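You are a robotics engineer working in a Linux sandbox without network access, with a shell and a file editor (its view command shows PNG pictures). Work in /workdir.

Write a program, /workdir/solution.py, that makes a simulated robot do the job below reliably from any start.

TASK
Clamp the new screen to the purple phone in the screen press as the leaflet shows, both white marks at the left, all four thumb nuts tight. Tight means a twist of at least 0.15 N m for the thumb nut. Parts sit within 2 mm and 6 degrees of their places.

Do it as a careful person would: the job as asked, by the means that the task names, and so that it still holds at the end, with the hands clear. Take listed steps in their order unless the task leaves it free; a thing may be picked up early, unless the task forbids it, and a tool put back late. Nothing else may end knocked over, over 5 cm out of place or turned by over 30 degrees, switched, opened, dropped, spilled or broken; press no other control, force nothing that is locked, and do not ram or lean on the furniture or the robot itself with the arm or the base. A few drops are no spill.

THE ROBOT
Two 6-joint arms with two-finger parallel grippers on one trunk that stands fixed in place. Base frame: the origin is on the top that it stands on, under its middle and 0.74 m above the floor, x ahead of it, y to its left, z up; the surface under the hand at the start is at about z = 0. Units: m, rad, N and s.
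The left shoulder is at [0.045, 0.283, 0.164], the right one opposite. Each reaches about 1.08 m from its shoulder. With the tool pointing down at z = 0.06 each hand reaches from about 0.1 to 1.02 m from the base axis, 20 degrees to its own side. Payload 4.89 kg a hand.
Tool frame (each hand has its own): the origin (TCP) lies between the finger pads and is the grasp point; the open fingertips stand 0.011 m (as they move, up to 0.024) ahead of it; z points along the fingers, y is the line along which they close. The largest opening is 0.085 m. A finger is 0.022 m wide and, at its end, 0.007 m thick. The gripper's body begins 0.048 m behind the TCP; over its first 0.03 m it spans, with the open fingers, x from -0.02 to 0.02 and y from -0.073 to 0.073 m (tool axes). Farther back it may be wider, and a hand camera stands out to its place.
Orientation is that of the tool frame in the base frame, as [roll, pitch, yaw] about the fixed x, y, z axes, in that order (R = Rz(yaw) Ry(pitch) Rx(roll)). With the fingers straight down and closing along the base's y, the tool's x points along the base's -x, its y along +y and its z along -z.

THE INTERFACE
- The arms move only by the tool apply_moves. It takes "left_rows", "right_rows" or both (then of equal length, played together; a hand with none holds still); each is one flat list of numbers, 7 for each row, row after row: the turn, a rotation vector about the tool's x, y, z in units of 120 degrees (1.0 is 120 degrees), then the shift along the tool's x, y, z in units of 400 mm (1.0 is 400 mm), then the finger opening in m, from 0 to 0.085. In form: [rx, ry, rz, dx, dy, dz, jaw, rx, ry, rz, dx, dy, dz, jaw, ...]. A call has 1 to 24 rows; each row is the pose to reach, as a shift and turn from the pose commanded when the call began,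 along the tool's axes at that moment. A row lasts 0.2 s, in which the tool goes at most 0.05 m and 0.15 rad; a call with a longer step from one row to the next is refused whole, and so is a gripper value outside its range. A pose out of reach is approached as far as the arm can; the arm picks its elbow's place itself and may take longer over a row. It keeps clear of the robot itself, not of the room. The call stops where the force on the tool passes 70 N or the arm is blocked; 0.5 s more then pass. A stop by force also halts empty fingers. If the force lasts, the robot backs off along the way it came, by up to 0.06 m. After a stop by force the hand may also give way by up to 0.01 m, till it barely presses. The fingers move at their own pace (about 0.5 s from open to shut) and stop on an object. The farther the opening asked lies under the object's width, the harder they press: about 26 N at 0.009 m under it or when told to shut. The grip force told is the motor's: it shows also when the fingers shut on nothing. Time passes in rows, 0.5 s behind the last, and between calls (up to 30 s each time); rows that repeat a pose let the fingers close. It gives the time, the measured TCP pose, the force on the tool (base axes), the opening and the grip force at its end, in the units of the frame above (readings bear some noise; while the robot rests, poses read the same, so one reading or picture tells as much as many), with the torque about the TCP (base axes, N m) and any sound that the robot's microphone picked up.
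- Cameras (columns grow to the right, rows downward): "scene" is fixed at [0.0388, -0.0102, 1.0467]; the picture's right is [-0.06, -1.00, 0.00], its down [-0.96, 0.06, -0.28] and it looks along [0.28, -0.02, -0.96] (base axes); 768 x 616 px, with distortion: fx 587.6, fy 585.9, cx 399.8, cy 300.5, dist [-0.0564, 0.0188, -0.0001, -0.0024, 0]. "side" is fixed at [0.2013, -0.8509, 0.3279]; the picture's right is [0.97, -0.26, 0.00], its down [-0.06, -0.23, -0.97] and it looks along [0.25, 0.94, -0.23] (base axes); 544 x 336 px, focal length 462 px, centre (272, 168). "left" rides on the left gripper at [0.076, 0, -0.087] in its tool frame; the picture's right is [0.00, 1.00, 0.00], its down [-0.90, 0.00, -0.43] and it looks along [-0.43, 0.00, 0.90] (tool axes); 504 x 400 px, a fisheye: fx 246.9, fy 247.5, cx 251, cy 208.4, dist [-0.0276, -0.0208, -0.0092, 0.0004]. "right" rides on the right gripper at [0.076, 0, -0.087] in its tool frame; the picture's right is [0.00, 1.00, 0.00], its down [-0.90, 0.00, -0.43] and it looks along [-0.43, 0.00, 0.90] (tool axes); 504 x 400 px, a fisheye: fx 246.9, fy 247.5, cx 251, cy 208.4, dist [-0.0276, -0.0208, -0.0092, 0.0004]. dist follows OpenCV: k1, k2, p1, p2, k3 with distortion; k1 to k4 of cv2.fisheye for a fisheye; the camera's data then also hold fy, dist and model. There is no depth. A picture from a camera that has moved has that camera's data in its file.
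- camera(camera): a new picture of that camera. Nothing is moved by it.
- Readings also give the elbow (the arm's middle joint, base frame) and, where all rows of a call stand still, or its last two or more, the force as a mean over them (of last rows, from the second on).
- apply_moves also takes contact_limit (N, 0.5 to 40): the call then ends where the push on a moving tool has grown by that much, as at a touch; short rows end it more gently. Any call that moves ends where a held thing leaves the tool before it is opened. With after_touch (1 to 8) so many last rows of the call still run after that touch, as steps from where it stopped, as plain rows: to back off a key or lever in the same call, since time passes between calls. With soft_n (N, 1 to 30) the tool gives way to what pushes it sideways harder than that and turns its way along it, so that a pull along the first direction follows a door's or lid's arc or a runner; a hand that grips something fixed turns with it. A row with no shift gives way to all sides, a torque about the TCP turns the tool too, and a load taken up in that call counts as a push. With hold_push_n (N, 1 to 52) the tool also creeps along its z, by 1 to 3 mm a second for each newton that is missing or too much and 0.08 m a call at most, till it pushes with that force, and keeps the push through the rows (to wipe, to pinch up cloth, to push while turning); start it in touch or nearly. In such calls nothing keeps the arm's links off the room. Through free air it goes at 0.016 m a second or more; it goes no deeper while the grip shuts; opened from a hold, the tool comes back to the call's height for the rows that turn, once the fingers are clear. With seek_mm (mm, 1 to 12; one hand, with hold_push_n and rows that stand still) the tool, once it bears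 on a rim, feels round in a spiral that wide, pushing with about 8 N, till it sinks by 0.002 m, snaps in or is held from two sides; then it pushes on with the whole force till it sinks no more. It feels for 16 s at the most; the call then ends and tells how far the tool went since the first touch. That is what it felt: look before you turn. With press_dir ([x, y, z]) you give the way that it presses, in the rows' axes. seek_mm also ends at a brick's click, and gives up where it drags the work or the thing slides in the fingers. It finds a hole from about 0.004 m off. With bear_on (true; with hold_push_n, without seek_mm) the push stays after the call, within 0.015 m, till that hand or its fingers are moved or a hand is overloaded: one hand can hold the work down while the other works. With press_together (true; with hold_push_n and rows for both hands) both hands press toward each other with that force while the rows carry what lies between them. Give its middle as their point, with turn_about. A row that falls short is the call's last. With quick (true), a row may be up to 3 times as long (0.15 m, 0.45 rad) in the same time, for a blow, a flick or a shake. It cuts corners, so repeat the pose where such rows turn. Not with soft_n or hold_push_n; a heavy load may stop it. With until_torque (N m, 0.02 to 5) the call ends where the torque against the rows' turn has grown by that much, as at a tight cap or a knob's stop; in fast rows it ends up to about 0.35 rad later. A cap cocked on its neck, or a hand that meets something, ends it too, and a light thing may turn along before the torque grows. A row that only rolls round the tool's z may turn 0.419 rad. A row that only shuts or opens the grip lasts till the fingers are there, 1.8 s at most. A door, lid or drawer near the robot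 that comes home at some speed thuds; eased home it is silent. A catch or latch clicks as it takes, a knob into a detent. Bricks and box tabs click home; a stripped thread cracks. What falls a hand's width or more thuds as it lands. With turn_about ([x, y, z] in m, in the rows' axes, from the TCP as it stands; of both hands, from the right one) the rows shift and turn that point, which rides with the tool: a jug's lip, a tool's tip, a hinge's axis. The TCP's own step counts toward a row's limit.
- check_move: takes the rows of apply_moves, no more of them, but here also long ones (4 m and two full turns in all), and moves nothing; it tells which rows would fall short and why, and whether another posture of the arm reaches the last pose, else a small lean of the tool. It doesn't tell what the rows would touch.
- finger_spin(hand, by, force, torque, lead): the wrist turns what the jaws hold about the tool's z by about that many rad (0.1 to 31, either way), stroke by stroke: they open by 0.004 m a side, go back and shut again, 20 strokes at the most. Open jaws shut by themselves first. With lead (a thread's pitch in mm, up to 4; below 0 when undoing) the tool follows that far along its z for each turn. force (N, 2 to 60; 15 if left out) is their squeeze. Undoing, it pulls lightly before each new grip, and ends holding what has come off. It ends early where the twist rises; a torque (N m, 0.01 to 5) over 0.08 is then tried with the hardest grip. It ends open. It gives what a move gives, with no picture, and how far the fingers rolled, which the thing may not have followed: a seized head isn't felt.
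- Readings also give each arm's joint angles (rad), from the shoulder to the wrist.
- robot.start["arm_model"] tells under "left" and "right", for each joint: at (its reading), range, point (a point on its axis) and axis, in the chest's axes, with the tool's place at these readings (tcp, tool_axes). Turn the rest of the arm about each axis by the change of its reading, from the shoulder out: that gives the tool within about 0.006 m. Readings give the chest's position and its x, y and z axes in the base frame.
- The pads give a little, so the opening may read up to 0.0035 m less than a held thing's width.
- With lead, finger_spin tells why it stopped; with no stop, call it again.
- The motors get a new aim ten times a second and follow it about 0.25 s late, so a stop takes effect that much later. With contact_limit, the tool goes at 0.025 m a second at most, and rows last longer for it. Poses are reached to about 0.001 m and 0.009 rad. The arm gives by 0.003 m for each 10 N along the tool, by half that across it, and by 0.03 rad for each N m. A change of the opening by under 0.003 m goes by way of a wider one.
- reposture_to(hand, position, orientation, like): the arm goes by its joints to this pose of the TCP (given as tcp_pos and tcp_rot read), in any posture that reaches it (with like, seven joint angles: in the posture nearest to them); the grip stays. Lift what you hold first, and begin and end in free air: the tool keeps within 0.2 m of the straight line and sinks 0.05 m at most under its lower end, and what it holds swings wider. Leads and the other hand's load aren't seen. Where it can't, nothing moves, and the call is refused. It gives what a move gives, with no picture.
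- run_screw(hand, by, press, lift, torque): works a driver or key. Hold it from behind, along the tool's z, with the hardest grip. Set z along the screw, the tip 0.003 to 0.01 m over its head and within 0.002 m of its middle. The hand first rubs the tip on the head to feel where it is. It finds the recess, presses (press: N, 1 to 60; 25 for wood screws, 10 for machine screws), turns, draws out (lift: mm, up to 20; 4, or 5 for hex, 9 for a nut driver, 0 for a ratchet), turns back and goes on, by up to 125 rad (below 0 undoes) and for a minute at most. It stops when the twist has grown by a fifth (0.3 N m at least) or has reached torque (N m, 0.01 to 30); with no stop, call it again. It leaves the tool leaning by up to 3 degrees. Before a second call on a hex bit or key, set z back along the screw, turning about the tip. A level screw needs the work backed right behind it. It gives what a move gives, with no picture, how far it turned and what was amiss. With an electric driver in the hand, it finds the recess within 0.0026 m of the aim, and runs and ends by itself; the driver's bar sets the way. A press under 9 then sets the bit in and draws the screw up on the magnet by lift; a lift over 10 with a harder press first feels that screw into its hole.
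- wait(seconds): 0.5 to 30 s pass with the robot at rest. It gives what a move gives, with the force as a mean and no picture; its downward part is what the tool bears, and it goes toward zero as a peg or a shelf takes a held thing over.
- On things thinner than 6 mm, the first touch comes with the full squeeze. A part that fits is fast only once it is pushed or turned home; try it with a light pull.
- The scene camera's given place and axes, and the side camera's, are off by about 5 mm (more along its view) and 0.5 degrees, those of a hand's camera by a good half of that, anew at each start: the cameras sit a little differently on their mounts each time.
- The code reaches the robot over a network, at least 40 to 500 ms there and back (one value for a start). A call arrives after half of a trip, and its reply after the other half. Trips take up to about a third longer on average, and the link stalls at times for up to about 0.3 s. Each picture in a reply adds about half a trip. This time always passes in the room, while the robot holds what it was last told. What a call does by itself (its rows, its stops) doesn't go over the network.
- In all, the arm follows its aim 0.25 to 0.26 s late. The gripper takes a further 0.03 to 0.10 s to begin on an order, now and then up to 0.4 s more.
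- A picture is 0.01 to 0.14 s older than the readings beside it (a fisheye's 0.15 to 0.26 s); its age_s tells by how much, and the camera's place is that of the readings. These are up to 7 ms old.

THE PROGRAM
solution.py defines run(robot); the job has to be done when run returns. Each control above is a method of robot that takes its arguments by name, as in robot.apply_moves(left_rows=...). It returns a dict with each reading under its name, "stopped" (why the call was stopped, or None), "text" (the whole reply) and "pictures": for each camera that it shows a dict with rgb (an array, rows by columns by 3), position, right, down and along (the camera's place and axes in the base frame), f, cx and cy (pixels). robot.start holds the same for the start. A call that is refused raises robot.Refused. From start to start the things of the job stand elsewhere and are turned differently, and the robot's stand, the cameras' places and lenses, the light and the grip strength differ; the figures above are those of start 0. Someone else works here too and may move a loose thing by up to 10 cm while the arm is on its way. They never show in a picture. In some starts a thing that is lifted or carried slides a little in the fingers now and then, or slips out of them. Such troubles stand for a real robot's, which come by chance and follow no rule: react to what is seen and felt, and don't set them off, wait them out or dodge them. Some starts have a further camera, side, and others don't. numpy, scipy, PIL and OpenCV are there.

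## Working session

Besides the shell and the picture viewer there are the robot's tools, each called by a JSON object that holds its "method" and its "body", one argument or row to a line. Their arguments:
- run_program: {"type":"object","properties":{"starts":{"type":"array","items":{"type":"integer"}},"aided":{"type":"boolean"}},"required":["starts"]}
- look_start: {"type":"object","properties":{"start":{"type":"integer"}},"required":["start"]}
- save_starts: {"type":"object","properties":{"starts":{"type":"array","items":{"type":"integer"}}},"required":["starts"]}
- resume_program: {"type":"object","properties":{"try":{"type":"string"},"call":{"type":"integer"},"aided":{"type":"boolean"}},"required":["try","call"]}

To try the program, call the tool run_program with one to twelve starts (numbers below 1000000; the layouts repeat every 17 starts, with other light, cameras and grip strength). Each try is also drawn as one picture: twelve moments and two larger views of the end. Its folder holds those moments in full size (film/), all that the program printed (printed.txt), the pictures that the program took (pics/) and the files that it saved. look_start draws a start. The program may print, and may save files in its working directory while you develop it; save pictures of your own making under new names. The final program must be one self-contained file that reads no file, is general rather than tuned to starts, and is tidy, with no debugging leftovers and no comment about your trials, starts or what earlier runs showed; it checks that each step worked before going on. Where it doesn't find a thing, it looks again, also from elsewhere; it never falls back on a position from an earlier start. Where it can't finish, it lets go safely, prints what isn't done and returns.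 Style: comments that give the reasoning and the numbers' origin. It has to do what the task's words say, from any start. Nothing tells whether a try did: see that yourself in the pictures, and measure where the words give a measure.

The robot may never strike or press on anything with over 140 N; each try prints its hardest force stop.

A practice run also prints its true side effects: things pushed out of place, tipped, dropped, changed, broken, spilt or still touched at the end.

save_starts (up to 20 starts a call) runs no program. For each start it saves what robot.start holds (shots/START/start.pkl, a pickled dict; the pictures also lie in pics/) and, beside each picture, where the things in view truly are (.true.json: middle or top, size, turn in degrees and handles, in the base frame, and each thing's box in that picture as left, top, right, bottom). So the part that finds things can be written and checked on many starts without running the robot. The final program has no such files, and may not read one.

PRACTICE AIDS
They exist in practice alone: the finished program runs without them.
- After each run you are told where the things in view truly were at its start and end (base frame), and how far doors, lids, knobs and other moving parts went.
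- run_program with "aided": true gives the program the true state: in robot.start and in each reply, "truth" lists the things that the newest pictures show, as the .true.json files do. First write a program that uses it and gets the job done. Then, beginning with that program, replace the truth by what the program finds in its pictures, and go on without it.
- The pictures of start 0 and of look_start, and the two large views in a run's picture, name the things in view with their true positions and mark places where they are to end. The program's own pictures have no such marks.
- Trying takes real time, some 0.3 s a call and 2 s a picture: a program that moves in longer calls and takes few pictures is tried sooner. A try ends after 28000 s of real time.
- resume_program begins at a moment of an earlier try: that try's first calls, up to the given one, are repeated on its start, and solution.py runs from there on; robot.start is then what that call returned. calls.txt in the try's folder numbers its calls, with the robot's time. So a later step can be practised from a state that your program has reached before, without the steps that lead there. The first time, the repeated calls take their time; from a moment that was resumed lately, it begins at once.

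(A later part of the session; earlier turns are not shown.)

```bash
cd /workdir && cat src/30_motion.py
```

```text
# --------------------------------------------------------------------------------------
# Moving one arm
# --------------------------------------------------------------------------------------
OPEN = 0.085
CAMERA_AXIS = np.array([-0.43, 0.0, 0.9028])
CAMERA_MOUNT = Pose([0.0762, 0, -0.0867], np.array([[0, 1, 0], np.cross(CAMERA_AXIS, [0, 1, 0]), CAMERA_AXIS]).T)


class Arm:
    def __init__(self, robot, side):
        self.robot, self.side, self.link = robot, side, Linkage(side)
        self.mount = CAMERA_MOUNT
        self.opening = OPEN                         # as last ordered
        self.out = UP                               # the way back from where it has gone down
        self.load = None                            # the held part, in the tool frame
        self.load_seen = None                       # its pose there as the camera gave it
        self.read(robot.start)

    def read(self, reply):
        position, angles, force, self.gap = [
            reply[f'{self.side}_{name}'] for name in ('tcp_pos', 'tcp_rot', 'wrist_force', 'finger_gap')]
        self.tool = Pose(position, Rotation.from_euler('xyz', angles).as_matrix())
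        self.force = np.array(force)
        return reply

    @property
    def config(self):
        return self.link.config(self.tool)

    @property
    def holding(self):
        return self.gap > 0.004

    def play(self, poses, **options):
        """One row for each pose. Rows count from the measured pose, so each call also takes out
        what the joints' friction left over from the last one. Tells why it stopped, if it did."""
        way = [self.tool, *poses]
        stopped = self.send(poses, **options)
        if self.load and not self.holding:
            raise Trouble(f'the {self.load.kind} slipped out of the fingers')
        if stopped and 'blocked' in stopped:        # a link has met something: back the way it came
            reached = np.argmin([np.linalg.norm(pose.out(0.2 * np.eye(3)) - self.tool.out(0.2 * np.eye(3))) for pose in way])
            self.send(self.line_to(way[max(reached - 4, 0)]))
            raise Impasse(f'the {self.side} arm was blocked')
        return stopped

    def send(self, poses, **options):
        rows = []
        for pose in poses:
            step = self.tool.inverse() @ pose
            rows += [*turn_of(step.R) / np.radians(120), *step.p / 0.4, self.opening]
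        rows = {self.side + '_rows': [float(value) for value in rows]}
        return self.read(self.robot.apply_moves(**rows, **options))['stopped']

    def line_to(self, goal, stride=0.02):
        """Poses for a short way in a straight line."""
        shift, spin = goal.p - self.tool.p, turn_of(self.tool.R.T @ goal.R)
        count = int(min(24, max(np.linalg.norm(shift) / stride, np.linalg.norm(spin) / 0.1) + 1))
        return [Pose(self.tool.p + shift * s, self.tool.R @ turn(spin * s)) for s in np.arange(1, count + 1) / count]

    def slide(self, goal, stride=0.02, **options):
        return self.play(self.line_to(goal, stride), **options)

    def settle(self, goal, within=0.0007):
        """The joints stick, leaving up to 6 mm after a move; a few corrections leave under 1 mm."""
        for gain in (1.0, 0.8, 0.7, 0.6) + (0.8, 0.6) * 3 * (within < 0.0006):
            level = abs((self.tool.p - goal.p)[2]) < max(within, 0.001)
            if level and self.tool.apart(goal) < within and np.abs(turn_of(self.tool.R.T @ goal.R)).max() < 0.01:
                break
            self.slide(self.towards(goal, gain))

    def towards(self, goal, gain=1.0):
        """The aim for a correction. The wrist's joints move in jumps of 0.009 rad, so asking
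        for less than half of that would only make them hunt."""
        miss = self.tool.inverse() @ goal
        spin = turn_of(miss.R)
        return self.tool.nudged(gain * np.r_[miss.p, spin * (np.abs(spin) > 0.006)])

    def set_jaws(self, opening):
        self.opening = opening
        self.play([self.tool] * 2)

    def rest(self):
        """Half a second at rest, which outlasts a picture's age. Gives the mean force."""
        self.read(self.robot.wait(seconds=0.5))
        return self.force


# --------------------------------------------------------------------------------------
# Keeping clear of the room, the trunk and the other arm
# --------------------------------------------------------------------------------------
TRAVEL = 0.115                  # TCP height at which fingers and load clear the finished press
FLOOR = 0.074                   # nothing of the hand or its load dips under this on the way
# The robot refuses poses whose balls come nearer than about this to its own links, its
# other arm and its trunk. The last margin covers the furniture's uncertain place.
OWN_GAP, ARM_GAP, TRUNK_GAP, ROOM_GAP = 0.040, 0.045, 0.012, 0.008
STRIDES = np.array([0.5, 1.0, 1.0, 0.2, 0.2, 0.06])  # what a change of configuration costs


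def upright(roll):
    """Waypoints: configurations with the fingers down, to pass through or to wait in."""
    return corners(np.arange(-1.75, 2.0, 0.35), (0.16, 0.26, 0.38, 0.52), (0.22, 0.34, 0.48, 0.64),
                   [0], [np.pi / 2], [roll])


def carried(opening, load=None):
    """Balls round the hand and what it holds, in the tool frame."""
    if load is None:
        return hand_balls(opening)
    length, width, height = SIZE[load.kind]
    spots = load.pose.out(corners(np.linspace(-0.5, 0.5, 5) * (length - 0.008),
                                  np.array([-0.5, 0.5]) * (width - 0.008), [height / 2]))
    return np.vstack([hand_balls(opening), np.c_[spots, np.full(len(spots), 0.007)]])


def repeats(records, arm, pose, distance, angle):
    """How many of the records (arm, tool pose) are of this arm and near this pose."""
    return sum(other is arm and tried.apart(pose) < distance and np.linalg.norm(turn_of(tried.R.T @ pose.R)) < angle
               for other, tried in records)


class Planner:
    def __init__(self, bench, arms):
        self.bench, self.arms = bench, arms
        self.dead_ends = []                         # (arm, tool pose) to which no way was found

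    def other(self, arm):
        return self.arms[arm is self.arms[0]]

    @staticmethod
    def hand(arm):
        return carried(arm.gap if arm.load else arm.opening, arm.load)

    def body(self, arm):
        centres, radii = arm.link.balls(arm.config, self.hand(arm))
        return centres[0], radii

    def margins(self, arm, configs, hand, both=False):
        """The room left beyond the margins, with a column for each configuration: three rows for
        the robot itself, then the furniture, the bench and the joints' ranges. Unless `both`, the
        other arm is taken to be out of the way, but for its foot."""
        configs = np.atleast_2d(configs)
        allowed = np.isfinite(configs).all(1)
        configs = np.nan_to_num(configs)
        centres, radii = arm.link.balls(configs, hand)
        others, other_radii = self.body(self.other(arm))
        count = None if both else Linkage.FOOT
        moving, outer, inner = slice(Linkage.FOOT, None), slice(Linkage.OUTER, None), slice(Linkage.INNER)
        links = slice(Linkage.INNER, -len(hand))
        own = [ball_gap(centres[:, outer], radii[outer], centres[:, inner], radii[inner]) - OWN_GAP,
               ball_gap(centres, radii, others[:count], other_radii[:count]) - ARM_GAP,
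               ball_gap(centres, radii, TRUNK[:, :3], TRUNK[:, 3]) - TRUNK_GAP]
        # The fingertips may go right up to the furniture, since down there they feel their way.
        reach = radii[moving] + np.where(centres[:, moving, 2] > 0.04, ROOM_GAP, -0.002)
        room = [(box.distance(centres[:, moving]) - reach).min(1) for box in self.bench.furniture]
        excess = np.where(allowed, arm.link.excess(configs), np.pi)
        return np.array([*own, *room, (centres[:, links, 2] - radii[links]).min(1) - FLOOR,
                         np.where(excess > 0, -0.1 * excess, 1.0)])

    def slack(self, arm, configs, hand, both=False):
        return self.margins(arm, configs, hand, both).min(0)

    def cost(self, arm, poses, opening, gap=np.inf, load=None):
        """How awkward it is to work at these tool poses, where the hand has that gap to the low
        things; infinite if it can't be done. The weights make a close shave by 5 mm count as
        much as a lean of a radian or a long way round."""
        configs = np.array([arm.link.config(pose) for pose in poses])
        own, room = np.split(self.margins(arm, configs, carried(opening, load)), [3])
        # The robot guards against touching itself, so there a near miss is worth a last try.
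        if min(room.min(), own.min() + 0.012, own[:, -1].min()) < 0:
            return np.inf
        slack = min(own.min(), room.min())
        across = (poses[0].p * arm.link.mirror)[1]              # into the other arm's half
        # Within 0.33 m of the other arm's foot, its shoulder may be unable to make way.
        crowding = 0.33 - min(poses[-1].moved(-back * poses[-1].R[:, 2]).apart(Pose(self.other(arm).link.base))
                              for back in (0, HAND_LENGTH))
        return (30 * max(0.025 - slack, 0) + 200 * (max(-slack, 0) + max(0.004 - gap, 0))
                + np.arccos(min(-poses[0].R[2, 2], 1)) + 3 * max(across - 0.12, 0) + 10 * max(crowding, 0)
                + 0.4 * np.linalg.norm((configs[-1] - arm.config) * STRIDES)
                + 2 * repeats(self.dead_ends, arm, poses[-1], 0.08, 0.8))

    @staticmethod
    def line(arm, start, end):
        """Configurations along a straight line, a row apart: 0.04 m and 0.13 rad at most."""
        count = 1
        while True:
            configs = np.linspace(start, end, count + 1)
            places, axes = arm.link.frames(configs)[-2:]
            turns = np.arccos(np.clip(((axes[1:] * axes[:-1]).sum((1, 2)) - 1) / 2, -1, 1))
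            excess = max(np.linalg.norm(np.diff(places, axis=0), axis=1).max() / 0.04, turns.max() / 0.13)
            if excess <= 1:
                return configs
            count = int(count * excess) + 1

    def passable(self, arm, start, end, hand, both):
        configs = self.line(arm, start, end)
        configs = np.linspace(start, end, 2 * len(configs) - 1)
        margins = self.margins(arm, configs, hand, both)
        places, axes = arm.link.frames(configs)[-2:]
        lowest = (places[:, 2:] + axes[:, 2] @ hand[:, :3].T - hand[:, 3]).min(1)
        # On its way the hand strays by some 8 mm, but a tight start or goal must be left or
        # reached. Being too near one thing there is no licence to come too near another.
        ends = margins[:, [0, -1]].min(1)
        needed = np.minimum(ends, np.clip(ends.min(), 0.002, 0.012)) - 0.002
        return (margins.min(1) > needed).all() and lowest.min() > min(FLOOR, lowest[0] - 0.002)

    def route(self, arm, goal, both):
        """Configurations to pass on the way to the configuration `goal`, or None. The shortest
        way in hops between waypoints is checked, a blocked hop struck out, and so on."""
        start, hand = arm.config, self.hand(arm)
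        if self.slack(arm, goal, hand, both)[0] < 0:
            return None
        if self.passable(arm, start, goal, hand, both):
            return [start, goal]
        near = corners((-0.2, 0, 0.2), (-0.07, 0, 0.07), (0, 0.08), [0], [0], [0])
        nodes = np.vstack([start + near, goal + near, upright(start[5]), upright(goal[5])])
        nodes = np.vstack([start, goal, nodes[self.slack(arm, nodes, hand, both) > 0.015]])
        lengths = np.linalg.norm((nodes[:, None] - nodes) * STRIDES, axis=-1)
        lengths += 3 * lengths ** 2 + 0.04
        verdicts = {(0, 1): False}

        def clear(i, j):
            if (i, j) not in verdicts:
                verdicts[i, j] = self.passable(arm, nodes[i], nodes[j], hand, both)
            return verdicts[i, j]

        for _ in range(120):
            total, before = dijkstra(lengths, indices=0, return_predecessors=True)
            if np.isinf(total[1]):
                break
            path = [1]
            while path[0]:
                path.insert(0, before[path[0]])
            blocked = next((hop for hop in zip(path, path[1:]) if not clear(*hop)), None)
            if blocked is None:
                short = [0]
                while short[-1] != 1:
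                    short.append(next(j for j in path[::-1] if j != short[-1] and clear(short[-1], j)))
                return nodes[short]
            lengths[blocked] = 0
        return None

    def follow(self, arm, route):
        """Leg by leg, so that the motors' lag cuts no corner."""
        for end in route[1:]:
            while True:
                configs = self.line(arm, arm.config, end)[1:]
                poses = [arm.link.pose(config) for config in configs[:22]]     # under half a turn a call
                stopped = arm.play(poses)
                if stopped or np.linalg.norm(arm.tool.p - poses[-1].p) > 0.02:
                    raise Impasse(f'the {arm.side} arm fell short on its way ({stopped or "out of reach"})')
                if len(configs) <= 22:
                    break

    def refuges(self, arm, centres, radii):
        """Up to four waypoints well away from these balls, best first; none if the arm is so
        already. Its shoulder can't get far, so there a small gap has to do."""
        hand = self.hand(arm)
        spots = upright(arm.config[5])
        spots = np.vstack([arm.config, spots[self.slack(arm, spots, hand) > 0.02]])
        own, own_radii = arm.link.balls(spots, hand)
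        inner, outer = slice(Linkage.FOOT, Linkage.INNER), slice(Linkage.INNER, None)
        near, far = np.array([[ball_gap(balls[None, some], own_radii[some], centres, radii)[0]
                               for some in (inner, outer)] for balls in own]).T
        if near[0] > 0.065 and far[0] > 0.09:
            return []
        merit = (np.minimum(far, 0.22) + 8 * np.minimum(np.minimum(near, far), 0.07)
                 - 0.12 * np.linalg.norm((spots - spots[0]) * STRIDES, axis=1))
        return [spots[k] for k in np.argsort(-merit)[:4] if merit[k] > merit[0] + 0.01]

    def stand_aside(self, arm, centres, radii):
        """Take an arm away from these balls. False if all ways are blocked."""
        spots = self.refuges(arm, centres, radii)
        for spot in spots:
            route = self.route(arm, spot, True)
            if route is not None:
                self.follow(arm, route)
                return True
        return not spots

    def swept(self, arm, route, then=()):
        """The balls of an arm all along a route and at some further tool poses."""
        configs = [np.linspace(a, b, 4)[1:] for a, b in zip(route, route[1:])] + [arm.link.config(p) for p in then]
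        centres, radii = arm.link.balls(np.vstack(configs), self.hand(arm))
        return centres.reshape(-1, 3), np.tile(radii, len(centres))

    def travel(self, arm, pose, then=()):
        """Take an arm to a tool pose, after clearing the other from its way and from the
        poses that it will work at `then`."""
        goal, other = arm.link.config(pose), self.other(arm)
        try:
            route = self.route(arm, goal, False)
            if route is not None:
                needed = self.swept(arm, route, then)
                if not self.stand_aside(other, *needed):    # then this arm has to give way first
                    self.stand_aside(arm, *self.swept(other, [other.config, self.refuges(other, *needed)[0]]))
                    self.stand_aside(other, *needed)
                route = self.route(arm, goal, True)
            if route is None:
                raise Impasse(f'no clear way for the {arm.side} arm')
            self.follow(arm, route)
        except Impasse:
            self.dead_ends.append((arm, pose))
            raise
```

```bash
cd /workdir && cat src/35_grips.py
```

```text
# --------------------------------------------------------------------------------------
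# Choosing grips
# --------------------------------------------------------------------------------------
# Height of the shut fingertips over a part's underside: low enough to hold it well, high
# enough to clear what it is set on. The tips are rounded off over 2 mm, so they hold the thin
# screen and pad safely only from below their undersides, which the risers allow.
TIP_HEIGHT = {'phone': 0.0015, 'screen': -0.002, 'pad': -0.001, 'plate': 0.0015,
              'bar': 0.0025, 'buffer': 0.0025, 'nut': 0.003}
SPARE = 0.014                   # of opening: 7 mm on each side of a part
LEANS = (0.0, 0.3, -0.3, 0.55, -0.55, 0.8, -0.8)
# With the tips on the bench, the camera comes near it at the first lean, the wrist at the
# second, and a knuckle at this roll.
LEAN_RANGE, MOST_ROLL = (-0.8, 0.92), 0.75
# Places (x, y, and depth behind the tip) on a finger's pad by which an askew part may be held.
PAD_SPOTS = corners((0, -0.005, 0.005, -0.009, 0.009), [0], (0.007, 0.004, 0.0015))

# A way to take a part. `hold` is the tool's pose in the part's frame, `out` the direction from
# which the hand comes. A grip isn't direct where it can't bring the part to a seat, so that the
# part has to be set down and taken anew.
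Grip = namedtuple('Grip', 'cost arm hold out opening direct')
NO_GRIP = Grip(np.inf, None, None, None, None, False)


def opening_for(kind):
    return SIZE[kind][1] + SPARE


def span(kind, hold):
    """A part's size between the fingers: its width, or its height if held by its faces."""
    return SIZE[kind][2 if abs(hold.R[2, 1]) > 0.7 else 1]


def leans_for(part):
    """Upright fingertips slide over a screen that has fallen flat; their sharp corners bite."""
    return LEANS[3:] if part.kind == 'screen' and part.pose.p[2] < RISER[2] - 0.003 else LEANS


def holds(kind, lean):
    """Holds of a part that lies flat, across its width. A leaning finger holds by its lower
    corner. A bar is light enough to be taken off its middle."""
    headings = np.arange(16) * np.pi / 8 if kind in RINGS else (0, np.pi)
    corner = [-0.007 * np.sign(lean), 0, tip_reach(SIZE[kind][1])]
    height = max(TIP_HEIGHT[kind], -0.0005) + 0.004 * abs(np.sin(lean)) if lean else TIP_HEIGHT[kind]
    for heading, x in itertools.product(headings, (0, 0.025, -0.025) if kind == 'bar' else [0]):
        axes = tool_axes(heading, lean)
        yield Pose([x, 0, height] - axes @ corner, axes)


def askew_axes(part):
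    """Tool axes whose closing line runs across a part's width or its faces, and is nearer to
    level than to upright."""
    _, across, up = part.pose.R.T
    lines = [across]
    if part.kind in RINGS:
        level = across if abs(up[2]) > 0.99 else np.cross(UP, up) / np.linalg.norm(np.cross(UP, up))
        lines = [turn(up * k * np.pi / 8) @ level for k in range(8)]
    for line, sign, lean in itertools.product(lines + [up], (1, -1), (0, 0.35, -0.35, 0.7) + LEAN_RANGE):
        x, y, z = sign * line
        if abs(z) < 0.72:
            yield tool_axes(np.arctan2(x, -y), lean, -np.arcsin(z))


def righting(kind, up):
    """(tilt left over, lean, roll) of the tool's attitude that brings a held part nearest to
    upright; `up` is that part's z axis in the tool frame."""
    options = []
    for x, y, z in [up] if kind in MARKED + ('nut',) else [up, -up]:
        lean = np.clip(np.arctan2(x, -z), *LEAN_RANGE) * (abs(y) < 0.7)
        roll = np.clip(-np.arctan2(y, np.hypot(x, z)), -MOST_ROLL, MOST_ROLL)
        options.append((np.arccos(np.clip(tool_axes(0, lean, roll)[2] @ [x, y, z], -1, 1)), lean, roll))
    return min(options)


def alike(kind, pose):
    """The poses in which a part is as good as in this one."""
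    count = 12 if kind in RINGS else 1 if kind in MARKED else 2
    return [pose @ Pose.flat(0, 0, 0, 2 * np.pi * k / count) for k in range(count)]


def steepest(axes):
    """The direction nearest to straight up in which open fingers slide off a part."""
    direction = UP - axes[2, 1] * axes[:, 1]
    return direction / np.linalg.norm(direction)


def headroom(pose, load=None):
    """How far the tool is under the height at which it travels; a tilted load may hang low."""
    balls = carried(0.07, load)
    return max(TRAVEL - pose.p[2], FLOOR + 0.012 - (pose.out(balls[:, :3])[:, 2] - balls[:, 3]).min())


def way_up(pose, direction=UP, load=None):
    """Poses from this one along a direction up to the travelling height."""
    length = max(headroom(pose, load), 0.02) / direction[2]
    return [pose.moved(direction * length * share) for share in (0, 0.3, 0.65, 1)]


def all_round(pose):
    """A tool pose at other turns about its own axis, as when it spins a nut."""
    return [pose @ Pose.flat(0, 0, 0, angle) for angle in (-np.pi / 2, np.pi / 2, np.pi)]


def hand_gap(places, axes, opening, boxes):
    """For each place of the TCP, the least gap between the hand and these boxes."""
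    hand = hand_balls(opening)
    balls = places[..., None, :] + hand[:, :3] @ axes.T
    near = [box for box in boxes if box.distance(places).min() < 0.17]
    return np.min([box.distance(balls) - hand[:, 3] for box in near] or [np.ones(balls.shape[:-1])], (0, -1))


class Chooser:
    """Picks the arm and the tool poses that leave the most room."""

    def __init__(self, bench, planner):
        self.bench, self.planner = bench, planner
        self.failed = []                            # (arm, tool pose) of grips that didn't work

    def above(self, foot, but=None):
        """The low things that fingers could meet beside a part standing at this height."""
        return [box for box in self.bench.low_things(but) if box.top > foot + 0.0025]

    @contextmanager
    def trying(self, arm, pose):
        """Holds any trouble within against this grip, so that the next try takes another."""
        try:
            yield
        except Trouble:
            self.failed.append((arm, pose))
            raise

    def failures(self, arm, pose):
        return repeats(self.failed, arm, pose, 0.02, 0.5)

    def pick_cost(self, arm, part, hold, low):
        pose, opening = part.pose @ hold, opening_for(part.kind)
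        # As they shut, the fingertips also come 4 mm farther down.
        gap = min(hand_gap(pose.p, pose.R, width, low) for width in (opening, SIZE[part.kind][1]))
        if part.examined and gap < -0.001:
            return np.inf
        return (self.planner.cost(arm, way_up(pose, -pose.R[:, 2]), opening, gap) + self.failures(arm, pose)
                + 20 * abs(hold.p[0]) * (part.kind == 'bar'))

    def place_cost(self, arm, load, pose, low):
        tool, opening = pose @ load.pose.inverse(), span(load.kind, load.pose.inverse()) + SPARE
        return self.planner.cost(arm, way_up(tool, UP, load), opening, hand_gap(tool.p, tool.R, opening, low), load)

    def placing(self, arm, load, seats):
        """(cost, seat) of the best of these places for a held part."""
        options = [(np.inf, None)]
        for seat in seats:
            low = self.above(seat.p[2])
            options += [(self.place_cost(arm, load, pose, low), pose) for pose in alike(load.kind, seat)]
        return min(options, key=lambda option: option[0])

    def picking(self, part, seats, choices=None):
        """The best grip of a part that lies flat, with one of the first so many leans."""
        best, low, level = NO_GRIP, self.above(part.pose.p[2], part), not self.bench.straddles(part)
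        for lean, arm in itertools.product(leans_for(part)[:choices], self.planner.arms):
            if abs(lean) > best.cost:
                break
            options = sorted(((self.pick_cost(arm, part, hold, low), hold) for hold in holds(part.kind, lean)),
                             key=lambda option: option[0])
            for cost, hold in options[:1 if part.kind in RINGS else None]:
                if cost < best.cost:
                    # A nut can only be spun upright, and a tilted part would jam on its stud.
                    square = level and (part.kind != 'nut' or lean == 0)
                    onward = self.placing(arm, Part(part.kind, hold.inverse()), seats)[0] if square else np.inf
                    if cost + min(onward, 3) < best.cost:
                        out = -part.pose.R @ hold.R[:, 2]
                        best = Grip(cost + min(onward, 3), arm, hold, out, opening_for(part.kind), onward < 3)
        return best

    def rescuing(self, part):
        """The best grip of a part that lies askew or in a tight place: clear of all around it,
        well on the pads, near the part's middle, and leaning so that the wrist can right it."""
        kind, centre = part.kind, middle(part.kind, part.pose)
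        things = self.bench.low_things(part) + [self.bench.leaflet, Box(self.bench.frame, (-1, 1), (-1, 1), (-1, 0))]
        itself = [part.box] * (kind not in RINGS)
        along = np.repeat([0] if kind in RINGS else np.linspace(-0.045, 0.045, 7), len(PAD_SPOTS))
        pads = np.resize(PAD_SPOTS, (len(along), 3))
        best = NO_GRIP
        for axes in askew_axes(part):
            size, out = span(kind, part.pose.inverse() @ Pose(centre.p, axes)), steepest(axes)
            tilt = righting(kind, axes.T @ centre.R[:, 2])[0]
            places = centre.out(np.outer(along, [1, 0, 0])) + (pads * [-1, 1, 1] - [0, 0, tip_reach(size)]) @ axes.T
            # A slab that is turned over ends on its far end, and must not fall against the hand.
            wanted = -0.045 * np.sign(axes[:, 2] @ centre.R[:, 0]) * (kind in SLABS and tilt > 0.8)
            weakness = 60 * abs(pads[:, 0]) + 150 * (0.007 - pads[:, 2]) + (60 if wanted else 12) * abs(along - wanted)
            weakness += 5 * (kind == 'screen' and abs(axes[2, 0]) < 0.5) * (pads[:, 2] < 0.003)    # see leans_for
            shut = hand_gap(places, axes, size, things)
            for spare in (SPARE, SPARE / 2):
                way = places + np.linspace(0, 0.045, 6)[:, None, None] * out
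                gaps = np.minimum(hand_gap(way, axes, size + spare, things + itself).min(0), shut)
                # A part that is let go past the upright falls back as it was.
                costs = (weakness + 3 * tilt + 2 * (tilt > 1.5) + 50 * (SPARE - spare)
                         + np.where(gaps < -0.002, np.inf, 200 * np.maximum(0.002 - gaps, 0)))
                pose = Pose(places[costs.argmin()], axes)
                for arm in self.planner.arms if costs.min() < best.cost else ():
                    cost = costs.min() + self.failures(arm, pose) + self.planner.cost(arm, way_up(pose, out), size + spare)
                    if cost < best.cost:
                        best = Grip(cost, arm, part.pose.inverse() @ pose, out, size + spare, False)
        return best

    def dragging(self, part):
        """(arm, tool pose, shift) for pulling a part that can't be gripped into the open, with the
        shut fingertips on its top; or None. Neither it nor the hand should meet anything."""
        (length, width, height), centre = SIZE[part.kind], middle(part.kind, part.pose)
        things = self.bench.low_things(part) + [self.bench.leaflet]
        body = corners(np.linspace(-0.5, 0.5, 9) * length, np.linspace(-0.45, 0.45, 4) * width, [0])
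        body = centre.out(body[outside(body[:, 0], body[:, 1], part.kind) < 0])
        angles, shares = np.arange(16) * np.pi / 8, np.linspace(0, 1, 7)[:, None, None]
        shifts = np.vstack([np.c_[np.cos(angles), np.sin(angles), 0 * angles] * d for d in (0.03, 0.06, 0.09, 0.12)])
        ways = body[:, None, None] + shares * shifts
        rubbing = np.any([box.distance(ways) < 0 for box in things], 0).mean((0, 1))
        room = np.min([box.distance(ways[:, -1] * [1, 1, 0]) for box in things[2:] + self.bench.furniture], (0, 1))
        costs = 100 * rubbing + 150 * np.maximum(0.02 - room, 0) + 8 * np.linalg.norm(shifts, axis=1)
        rise = min(height / 2 / max(abs(centre.R[2, 2]), 1e-3), width / 2)
        touches = centre.out(np.outer((0, 0.25, -0.25), [length * (part.kind not in RINGS), 0, 0])) + rise * UP
        best = (np.inf, None)
        for k, arm, heading, lean in itertools.product(np.argsort(costs)[:5], self.planner.arms,
                                                       np.arange(4) * np.pi / 2, (0, 0.35, -0.35)):
            axes = tool_axes(centre.yaw + heading, lean)
            places = touches - axes[:, 2] * tip_reach(0)
            gaps = hand_gap(places + shares * shifts[k], axes, 0.0, things).min(0)
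            extra = costs[k] + 300 * np.maximum(-gaps, 0) + 10 * np.linalg.norm(touches - touches[0], axis=1)
            pose = Pose(places[extra.argmin()], axes)
            if extra.min() + abs(lean) < best[0]:
                cost = (extra.min() + self.failures(arm, pose)
                        + self.planner.cost(arm, [pose.moved(shifts[k])] + way_up(pose), 0.0))
                best = min(best, (cost, (arm, pose, shifts[k])), key=lambda option: option[0])
        return best[1]

    def resting_place(self, arm, seats):
        """(release, rest): the pose at which the arm lets its load go, as nearly upright as the
        wrist allows, and the one in which it should come to lie. From there some arm can take it
        upright to a seat. An upright slab goes on a free riser, anything else on a bare spot."""
        bench, load, length = self.bench, arm.load, SIZE[arm.load.kind][0]
        tilt, lean, roll = righting(load.kind, load.pose.R[:, 2])
        hand = hand_balls(span(load.kind, load.pose.inverse()) + SPARE)
        xs, ys = bench.region()
        spots = corners(np.arange(xs[0] + 0.15, xs[1], 0.025), np.arange(*ys, 0.025), [0])
        room = np.min([box.distance(spots) for box in bench.low_things() + bench.furniture], 0)
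        spots = spots[room > length / 2 + 0.025]
        order = np.linalg.norm(spots - bench.press.p, axis=1) + 0.5 * np.linalg.norm(spots - arm.tool.p, axis=1)
        # (spot, how much lower the ground is under the fingers, headings of the tool, extra cost)
        places = [(spot + RISER[2] * UP, RISER[2] - SIZE['mat'][2], (-np.pi / 2, np.pi / 2), 0.0)
                  for spot in sorted(bench.risers, key=lambda spot: np.linalg.norm(spot - arm.tool.p))
                  if load.kind in SLABS and tilt < 0.1 and all(part.box.distance(spot) > 0.035 for part in bench.loose)]
        places += [(spot, 0.0, np.arange(8) * np.pi / 4, 2.0 * bool(places)) for spot in spots[np.argsort(order)[:180:3]]]
        best = (np.inf, None, None)
        for spot, below, headings, extra in places:
            if best[0] < extra + 1.5 + np.hypot(lean, roll):
                break
            options, low = [], self.above(spot[2])
            for heading in headings:
                axes = tool_axes(heading, lean, roll)
                held = Part(load.kind, Pose([0, 0, 0], axes) @ load.pose)
                lowest = min(held.box.corners[:, 2].min(), (hand[:, :3] @ axes[2] - hand[:, 3]).min() + below - 0.001)
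                # Let go at a tilt, a long part comes down about its lower end.
                ends = held.box.centre.p - held.pose.R[:, 2] * length / 2 * np.tan(min(tilt, 1.6) / 2)
                release = held.pose.moved(spot - [*ends[:2], lowest])
                options.append((extra + self.place_cost(arm, load, release, low), release))
            cost, release = min(options, key=lambda option: option[0])
            if cost < best[0]:
                rest = Pose.flat(*spot, np.arctan2(-release.R[0, 1], release.R[1, 1]))
                onward = self.picking(Part(load.kind, rest), seats, 1)
                if onward.direct and cost + onward.cost < best[0]:
                    best = (cost + onward.cost, release, rest)
        return best[1:]

    def viewpoints(self, point, distance, arms):
        """(cost, arm, tool pose) with the point that far along the tool's axis, best first."""
        options = []
        for arm, heading, lean in itertools.product(arms, np.arange(8) * np.pi / 4, (0.0, 0.35, -0.35, 0.7)):
            axes = tool_axes(heading, lean)
            pose = Pose(point - axes[:, 2] * distance / np.cos(lean), axes)
            options.append((self.planner.cost(arm, [pose], OPEN), arm, pose))
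        return sorted((option for option in options if np.isfinite(option[0])), key=lambda option: option[0])

    def stations(self, spot, arm):
        """(cost, arm, tool pose) for views of a spot on the bench from up to three sides."""
        chosen = []
        for option in self.viewpoints(np.r_[spot[:2], 0.02], 0.10, [arm]):
            if len(chosen) < 3 and all(abs(wrap(option[2].yaw - pose.yaw)) > 1.3 for _, _, pose in chosen):
                chosen.append(option)
        return chosen
```

```bash
cd /workdir && cat src/37_sight.py
```

```text
# --------------------------------------------------------------------------------------
# Looking
# --------------------------------------------------------------------------------------
# How far a pose may differ from its guess (shifts, then turns, in the part's axes).
HELD = (0.002, 0.0002, 0.0006, 0.005, 0.015, 0.004)     # the pads fix it across its width
SLID = (0.008, 0.0005, 0.004, 0.02, 0.2, 0.01)
SEATED = (0.002, 0.002, 0.0005, 1e-5, 1e-5, 0.005)
THREADED = (0.0007, 0.0007, 0.003, 1e-5, 1e-5, 1e-5)
UNTURNED = (0.01, 0.01, 1e-5, 1e-5, 1e-5, 1e-5)
PRESS_AT_REST = (0.0015, 0.0015, 1e-5, 1e-5, 1e-5, 0.012)
# Of its edges, over 0.6 agree where a part is, and under 0.35 where it isn't. A seated buffer's
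# are blurred by the red bar, but nothing else is yellow.
PRESENT, BUFFER_PRESENT = 0.5, 0.3


def held_pose(view, kind, guess, carried):
    """(pose, share) of a part in the fingers: near the guess, unless a pose farther off fits
    clearly better. A ring is too small to tell its tilt, or a shift along the fingers from one
    across them. So it is sought across them after they have shut, which may push it that way,
    and along them after it has been carried."""
    def fit(spread, reaches):
        if kind not in RINGS:
            return measure([view], kind, guess, spread, reaches=reaches)
        spread = (0.0004, spread[1], spread[0]) if carried else (*spread[:2], 0.0006)
        x, share = fit_edges(kind, [view], lambda _, x: view.pose.inverse() @ guess.moved(view.tool.R @ x),
                             spread, None, reaches)
        return guess.moved(view.tool.R @ x), share

    near, far = fit(HELD, (8, 5, 3, 2, 2)), fit(SLID, (12, 8, 5, 3, 2, 2))
    return far if far[1] > near[1] + 0.15 else near


class Cameras:
    def __init__(self, robot, arms):
        self.robot, self.arms = robot, {arm.side: arm for arm in arms}
        self.names = [name for name in ('scene', 'left', 'right') if name in robot.start['pictures']]
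        self.shifts = {}                            # corrections of the fixed camera's place
        self.beige = {}

    def view(self, name, picture):
        """The picture with the robot's own body masked out."""
        arm = self.arms.get(name)
        view = View(picture, arm, arm and arm.tool)
        view.given = view.given.moved(self.shifts.get(name, 0))
        balls = [TRUNK]
        for other in self.arms.values():
            centres, radii = other.link.balls(other.config, hand_balls(other.gap))
            balls.append(np.c_[centres[0], radii][:Linkage.OUTER if other is arm else None])
        fingers = [arm.tool.out(solid) for solid in finger_solids(arm.gap)] if arm else []
        view.hidden = view.masked([ball[:3] + ball[3] * BALL_SKIN for ball in np.vstack(balls)] + fingers)
        self.beige[name] = view.balance(self.beige.get(name))
        return view

    def look(self, name):
        self.arms.get(name, self.arms['left']).rest()
        return self.view(name, self.robot.camera(camera=name)['pictures'][name])

    def find_bench(self, views):
        """The bench as placed by the mats, or None. A view may take one mat for the other, so
        the views vote; the hands' nearer cameras count most and set the fixed one right."""
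        seen = [(name, score * (3 if view.arm else 1), pose) for name, view in views.items()
                for score, pose in match(view, 'mats', (0.15, 0.5), (-0.45, 0.45), 0.0, least=0.3)]
        groups = [[other for other in seen if other[2].apart(one[2]) < 0.03] for one in seen]
        group = max(groups, key=lambda group: (len(group), sum(weight for _, weight, _ in group)), default=[])
        if len(group) < 2:
            return None
        centre = np.average([pose.p for _, _, pose in group], 0, [weight for _, weight, _ in group])
        for name, _, pose in group:
            if name not in self.arms:
                self.shifts[name] = centre - pose.p
                views[name].given = views[name].given.moved(centre - pose.p)
        return Bench(Pose(centre), find_leaflet(views.values(), Pose(centre)))


class Lookout:
    """Keeps what is known of the bench up to date, moving the hands' cameras as needed."""

    def __init__(self, cameras, chooser):
        self.cameras, self.chooser = cameras, chooser
        self.bench, self.planner = chooser.bench, chooser.planner
        self.label_known = False
        self.last_seen = {}                         # where to begin a search for each kind
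        self.doubts = {}                            # kinds that may lie askew, with spots to examine

    def spots(self, near):
        """A spot, then a dozen more that cover the worktop, the nearest first."""
        (x0, x1), (y0, y1) = self.bench.region()
        grid = corners(np.linspace(x0 + 0.15, x1 - 0.11, 3), np.linspace(y0 + 0.13, y1 - 0.13, 4), [0])
        return [near * [1, 1, 0], *grid[np.argsort(np.linalg.norm(grid - near, axis=1))]]

    def inwards(self, spot):
        """Where to stand for a spot: over it, else ever nearer to the mats."""
        return [spot + share * (self.bench.frame.p - spot) for share in (0, 0.15, 0.3, 0.6)]

    def sweep(self, near):
        """Yields ever more views of the worktop: the fixed camera's, now that the arms stand
        elsewhere, then the hands' from 0.3 m up or more, beginning round the point `near`."""
        yield self.cameras.look('scene'), None
        for spot in self.spots(near):
            options = (self.chooser.viewpoints(stand, height, self.planner.arms)
                       for stand in self.inwards(spot) for height in (0.22, 0.32))
            for _, arm, pose in next(filter(None, options), [])[:1]:
                self.planner.travel(arm, pose)
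                yield self.cameras.look(arm.side), spot

    def circle(self, stations):
        views = []
        for _, arm, pose in stations:
            arm.opening = OPEN
            self.planner.travel(arm, pose)
            views.append(self.cameras.look(arm.side))
        return views

    def surround(self, spot):
        """Close views of a spot from at least two sides, if there are such."""
        for stand in self.inwards(spot * [1, 1, 0]):
            stations = min((self.chooser.stations(stand, arm) for arm in self.planner.arms),
                           key=lambda chosen: sum(cost - 3 for cost, _, _ in chosen))
            if len(stations) > 1:
                return self.circle(stations)
        return []

    # ---- the press ----
    def find_press(self, views):
        """The press's rough pose from these views, else from further ones."""
        found = [self.bench.spot_press(view, hidden=self.bench.clutter_mask(view)) for view in views]
        further = (self.bench.spot_press(view) for view, _ in self.sweep(self.bench.frame.p))
        best = max(filter(None, found), key=lambda one: one[0], default=None) or next(filter(None, further), None)
        if best is None:
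            raise Trouble("the press can't be found")
        self.bench.press = best[1]

    def press_near(self, view, hidden=None):
        """The press's rough pose, if its shape shows within 0.13 m of its last place."""
        last = self.bench.press
        found = self.bench.spot_press(view, last.p, 0.13, hidden)
        return found and Pose.flat(*found[1].p, last.yaw + wrap(found[1].yaw - last.yaw, np.pi))

    def track_press(self, view, load=None):
        """Measure the press anew. It stands loose, so where its edges aren't near their last
        place, its shape is sought farther off."""
        bench, last = self.bench, self.bench.press
        kind = 'filled press' if bench.fitted else 'press'
        covers = [Part(part.kind, last @ part.pose) for part in bench.fitted if part.kind not in SLABS]
        covers += [Part(load.kind, view.tool @ load.pose)] if load else []
        hidden = view.masked([Box.standing(part.pose, np.add(SIZE[part.kind], [0.004, 0.004, 0])).corners
                              for part in covers])
        pose, share = measure([view], kind, last, PRESS_AT_REST, hidden)
        guess = self.press_near(view, hidden) if share < 0.6 else None
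        if guess:
            pose, share = max((pose, share), measure([view], kind, guess, LYING, hidden), key=lambda fit: fit[1])
        if share < 0.45:
            raise Trouble("the press doesn't show where it was")
        bench.press = pose

    def calibrate(self, arm):
        """View the empty press from three sides. That sets the arm's camera right, places the mats
        to 2 mm, and the first time it also tells on which side the press's label is."""
        views = self.circle(self.chooser.stations(self.bench.press.p, arm))
        if len(views) < 2:                          # this arm can only fetch parts for the other
            return
        for view in views:
            self.bench.press = self.press_near(view) or self.bench.press
        press, share = calibrate(arm, views, self.bench.press)
        if share < 0.5:
            raise Trouble(f"the {arm.side} camera's views of the press don't agree")
        contrast = 1.0 if self.label_known else sum(label_contrast(view, press) for view in views)
        if abs(contrast) < 0.05:
            raise Trouble("the press's label doesn't show")
        self.bench.press, self.label_known = press if contrast > 0 else press @ HALF_TURN, True
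        frame, share = measure(views, 'mats', self.bench.frame, UNTURNED, reaches=(14, 10, 6, 3, 2))
        if share > PRESENT:
            self.bench.place(frame)
        for view in views:
            self.bench.notice(view, press.p, 0.17)

    # ---- loose parts ----
    def sightings(self, kind, near):
        """Yields the loose parts of this kind, the best seen first, then those that further
        views show."""
        views, told = self.sweep(near), []
        while True:
            parts = [part for part in self.bench.loose
                     if part.kind == kind and all(part.pose.apart(pose) > 0.03 for pose in told)]
            if parts:
                best = max(parts, key=lambda part: part.score)
                told.append(best.pose)
                yield best
                continue
            view, spot = next(views, (None, None))
            if view is None:
                return
            self.bench.notice(view, spot, np.inf if spot is None else 0.26)

    def doubt(self, kind, spot):
        """Note a spot near which a part may lie askew. From then on, one look from above isn't
        trusted for any part of that kind."""
        self.doubts.setdefault(kind, []).append(spot)

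    def candidate(self, kind):
        """The loose part of this kind to take next; it is searched for if none is known."""
        near = self.last_seen.get(kind, self.bench.press.p)
        parts = self.sightings(kind, near)
        if kind in self.doubts:
            leads = self.doubts[kind]
            spots = itertools.chain((leads.pop() for _ in range(len(leads))), (part.pose.p for part in parts),
                                    self.spots(self.bench.press.p))
            parts = (self.examine(kind, spot) for spot in spots)
        part = next(filter(None, parts), None)
        if part is None:
            self.doubt(kind, near)
            raise Trouble(f"a {kind} can't be found")
        return part

    def locate(self, arm, part):
        """Measure a part from close by. It may have been moved by 0.1 m since it was seen."""
        view, kind = self.cameras.look(arm.side), part.kind
        self.bench.notice(view, part.pose.p, 0.13)
        near = [other for other in self.bench.loose if other.kind == kind and other.pose.apart(part.pose) < 0.18]
        found = min(near, key=lambda other: other.pose.apart(part.pose), default=None)
        if found is None:
            raise Trouble(f'the {kind} is no longer where it was seen')
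        found.pose, share = measure([view], kind, found.pose)
        if kind in MARKED:
            found.pose, share = marked_way(kind, [view], found.pose)
        if share < PRESENT and found.pose.apart(part.pose) < 0.03:
            self.doubt(kind, found.pose.p)
            raise Trouble(f"the {kind}'s edges aren't those of one that lies flat")
        return found

    def recognise(self, kind, views, spot):
        """The loose parts of this kind that the views show near a spot, however they lie. A real
        one scores 1.3 or more unless it is half hidden; each grip that failed on it counts against it."""
        bench, parts = self.bench, []
        for view in views:                          # the leaflet has pictures of all the parts
            view.hidden = bench.clutter_mask(view)
        for fit, rough in search(kind, views, spot, 0.16)[:COUNT[kind] + 3]:
            # No small part lies inside the nest's black walls, the stack or another part.
            solids = [part.box for part in parts] + bench.press_boxes(studs=False) * (kind not in SLABS)
            centre = middle(kind, rough)
            if fit < (0.38 if kind in SLABS else 0.52) or any(box.distance(centre.p) < 0 for box in solids):
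                continue
            ground = max(bench.ground(centre.out([x * SIZE[kind][0], 0, 0])) for x in (-0.3, 0, 0.3))
            pose, share, steady = pin_down(kind, views, rough, ground)
            if kind in MARKED and steady:
                marked, mark_share = marked_way(kind, views, pose)
                pose = marked if mark_share > 0.35 else flipped(kind, pose)
            centre = middle(kind, pose)
            misses = sum(tried.apart(centre) < 0.02 for _, tried in self.chooser.failed)
            part = Part(kind, pose, fit + share - 0.1 * misses, 0.0)
            part.askew = not steady or pose.R[2, 2] < 0.99
            if share > 0.45 and part.score > 1.1 and all(box.distance(centre.p) > SIZE[kind][2] / 2 - 0.003 for box in solids):
                parts.append(part)
        return parts

    def examine(self, kind, spot):
        """Look all round a spot for parts of this kind. Gives the one to take first: of those
        well seen an askew one, or the nearest. One far off is looked at again from close by."""
        bench, found = self.bench, []
        for _ in range(2):
            views, centre = self.surround(spot), Pose(spot)
            if not views:
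                break
            for view in views if centre.apart(bench.press) < 0.16 else ():
                with suppress(Trouble):             # what fell may have moved the press, or hide it
                    self.track_press(view)
            for seat in bench.seats(kind) if centre.apart(bench.press) < 0.12 else ():
                part = Part(kind, seat)
                part.seen, share = self.seated(views, part)
                if share > (BUFFER_PRESENT if kind == 'buffer' else 0.6) and part.seen.apart(seat) < 0.003:
                    bench.fitted.append(part)
                    raise Trouble(f'the {kind} is in its place after all')
            found = sorted(self.recognise(kind, views, spot),
                           key=lambda part: (part.score < 1.3, not part.askew, part.pose.apart(centre)))
            bench.loose = found + [old for old in bench.loose if (old.kind != kind or old.pose.apart(centre) > 0.1)
                                   and all(old.pose.apart(new.pose) > 0.015 for new in found)]
            if not found or found[0].pose.apart(centre) < 0.06:
                break
            spot = found[0].pose.p
        for part in found[:1]:
            part.examined = True
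            return part
        return None

    # ---- parts in the hand and in the press ----
    def note_load(self, arm):
        """See how the part looks in the fingers before it is lifted. This close, the camera is
        off by a millimetre, so later pictures count only by how they differ from this one."""
        pose, share = held_pose(self.cameras.look(arm.side), arm.load.kind, arm.tool @ arm.load.pose, False)
        arm.load_seen = arm.tool.inverse() @ pose if share > 0.4 else arm.load.pose
        if np.linalg.norm(arm.load_seen.p - arm.load.pose.p) > 0.003:   # the fingers pushed it
            arm.load.pose = arm.load_seen

    def check_load(self, arm):
        """Measure whether the part has slid in the fingers, and the press under it."""
        view = self.cameras.look(arm.side)
        pose, share = held_pose(view, arm.load.kind, arm.tool @ arm.load_seen, True)
        seen = arm.tool.inverse() @ pose
        slide = arm.load_seen.inverse() @ seen
        if share > 0.4 and (np.linalg.norm(slide.p) > 0.0008 or np.linalg.norm(turn_of(slide.R)) > 0.025):
            arm.load.pose, arm.load_seen = arm.load.pose @ slide, seen
        self.track_press(view, arm.load)

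    def seated(self, views, part):
        """(pose in the press's frame, share) of a part in its seat. A seated screen's edges can't
        be told from the phone's rim. Its mark can be measured, but the phone has one in the same
        place, so it counts only where the rest of the phone's print is covered. Likewise the
        plate's outline is the pad's, so it counts only where the pad's orange is covered."""
        guess, spread = self.bench.press @ part.pose, SEATED
        if part.kind == 'nut':                      # it may be anywhere along its 5.4 mm of thread
            guess, spread = guess.moved(0.002 * UP), THREADED
        model = 'screen mark' if part.kind == 'screen' else part.kind
        pose, share = measure(views, model, guess, spread, reaches=(5, 3, 2, 2))
        if part.kind == 'screen' and (share < 0.65 or self.seated(views, self.bench.fitted[0])[1] > PRESENT):
            share = 0.0
        if part.kind == 'plate':
            face = np.vstack([view.patch(pose, (-0.05, 0.05), (-0.02, 0.02), 0.004) for view in views])
            share *= colour_maps(face)['orange'].sum() < 0.3 * len(face)
        return self.bench.press.inverse() @ pose, share

    def verify(self, arm, part):
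        """See that a part which was felt to go home is there now that the hand has left it.
        One that doesn't show counts as loose again."""
        view = self.cameras.look(arm.side)
        self.track_press(view)
        part.seen, share = self.seated([view], part)
        if share < (BUFFER_PRESENT if part.kind == 'buffer' else PRESENT):
            self.bench.fitted.remove(part)
            self.chooser.failed.append((arm, arm.tool))
            self.doubt(part.kind, self.bench.press.out(part.pose.p))
            raise Trouble(f"the {part.kind} doesn't show in its place")
        if part.kind == 'phone' and part.seen.apart(part.pose) < 0.0015:
            part.pose = Pose.flat(*np.clip(part.seen.p[:2], -0.0005, 0.0005), SEAT['phone'])
```

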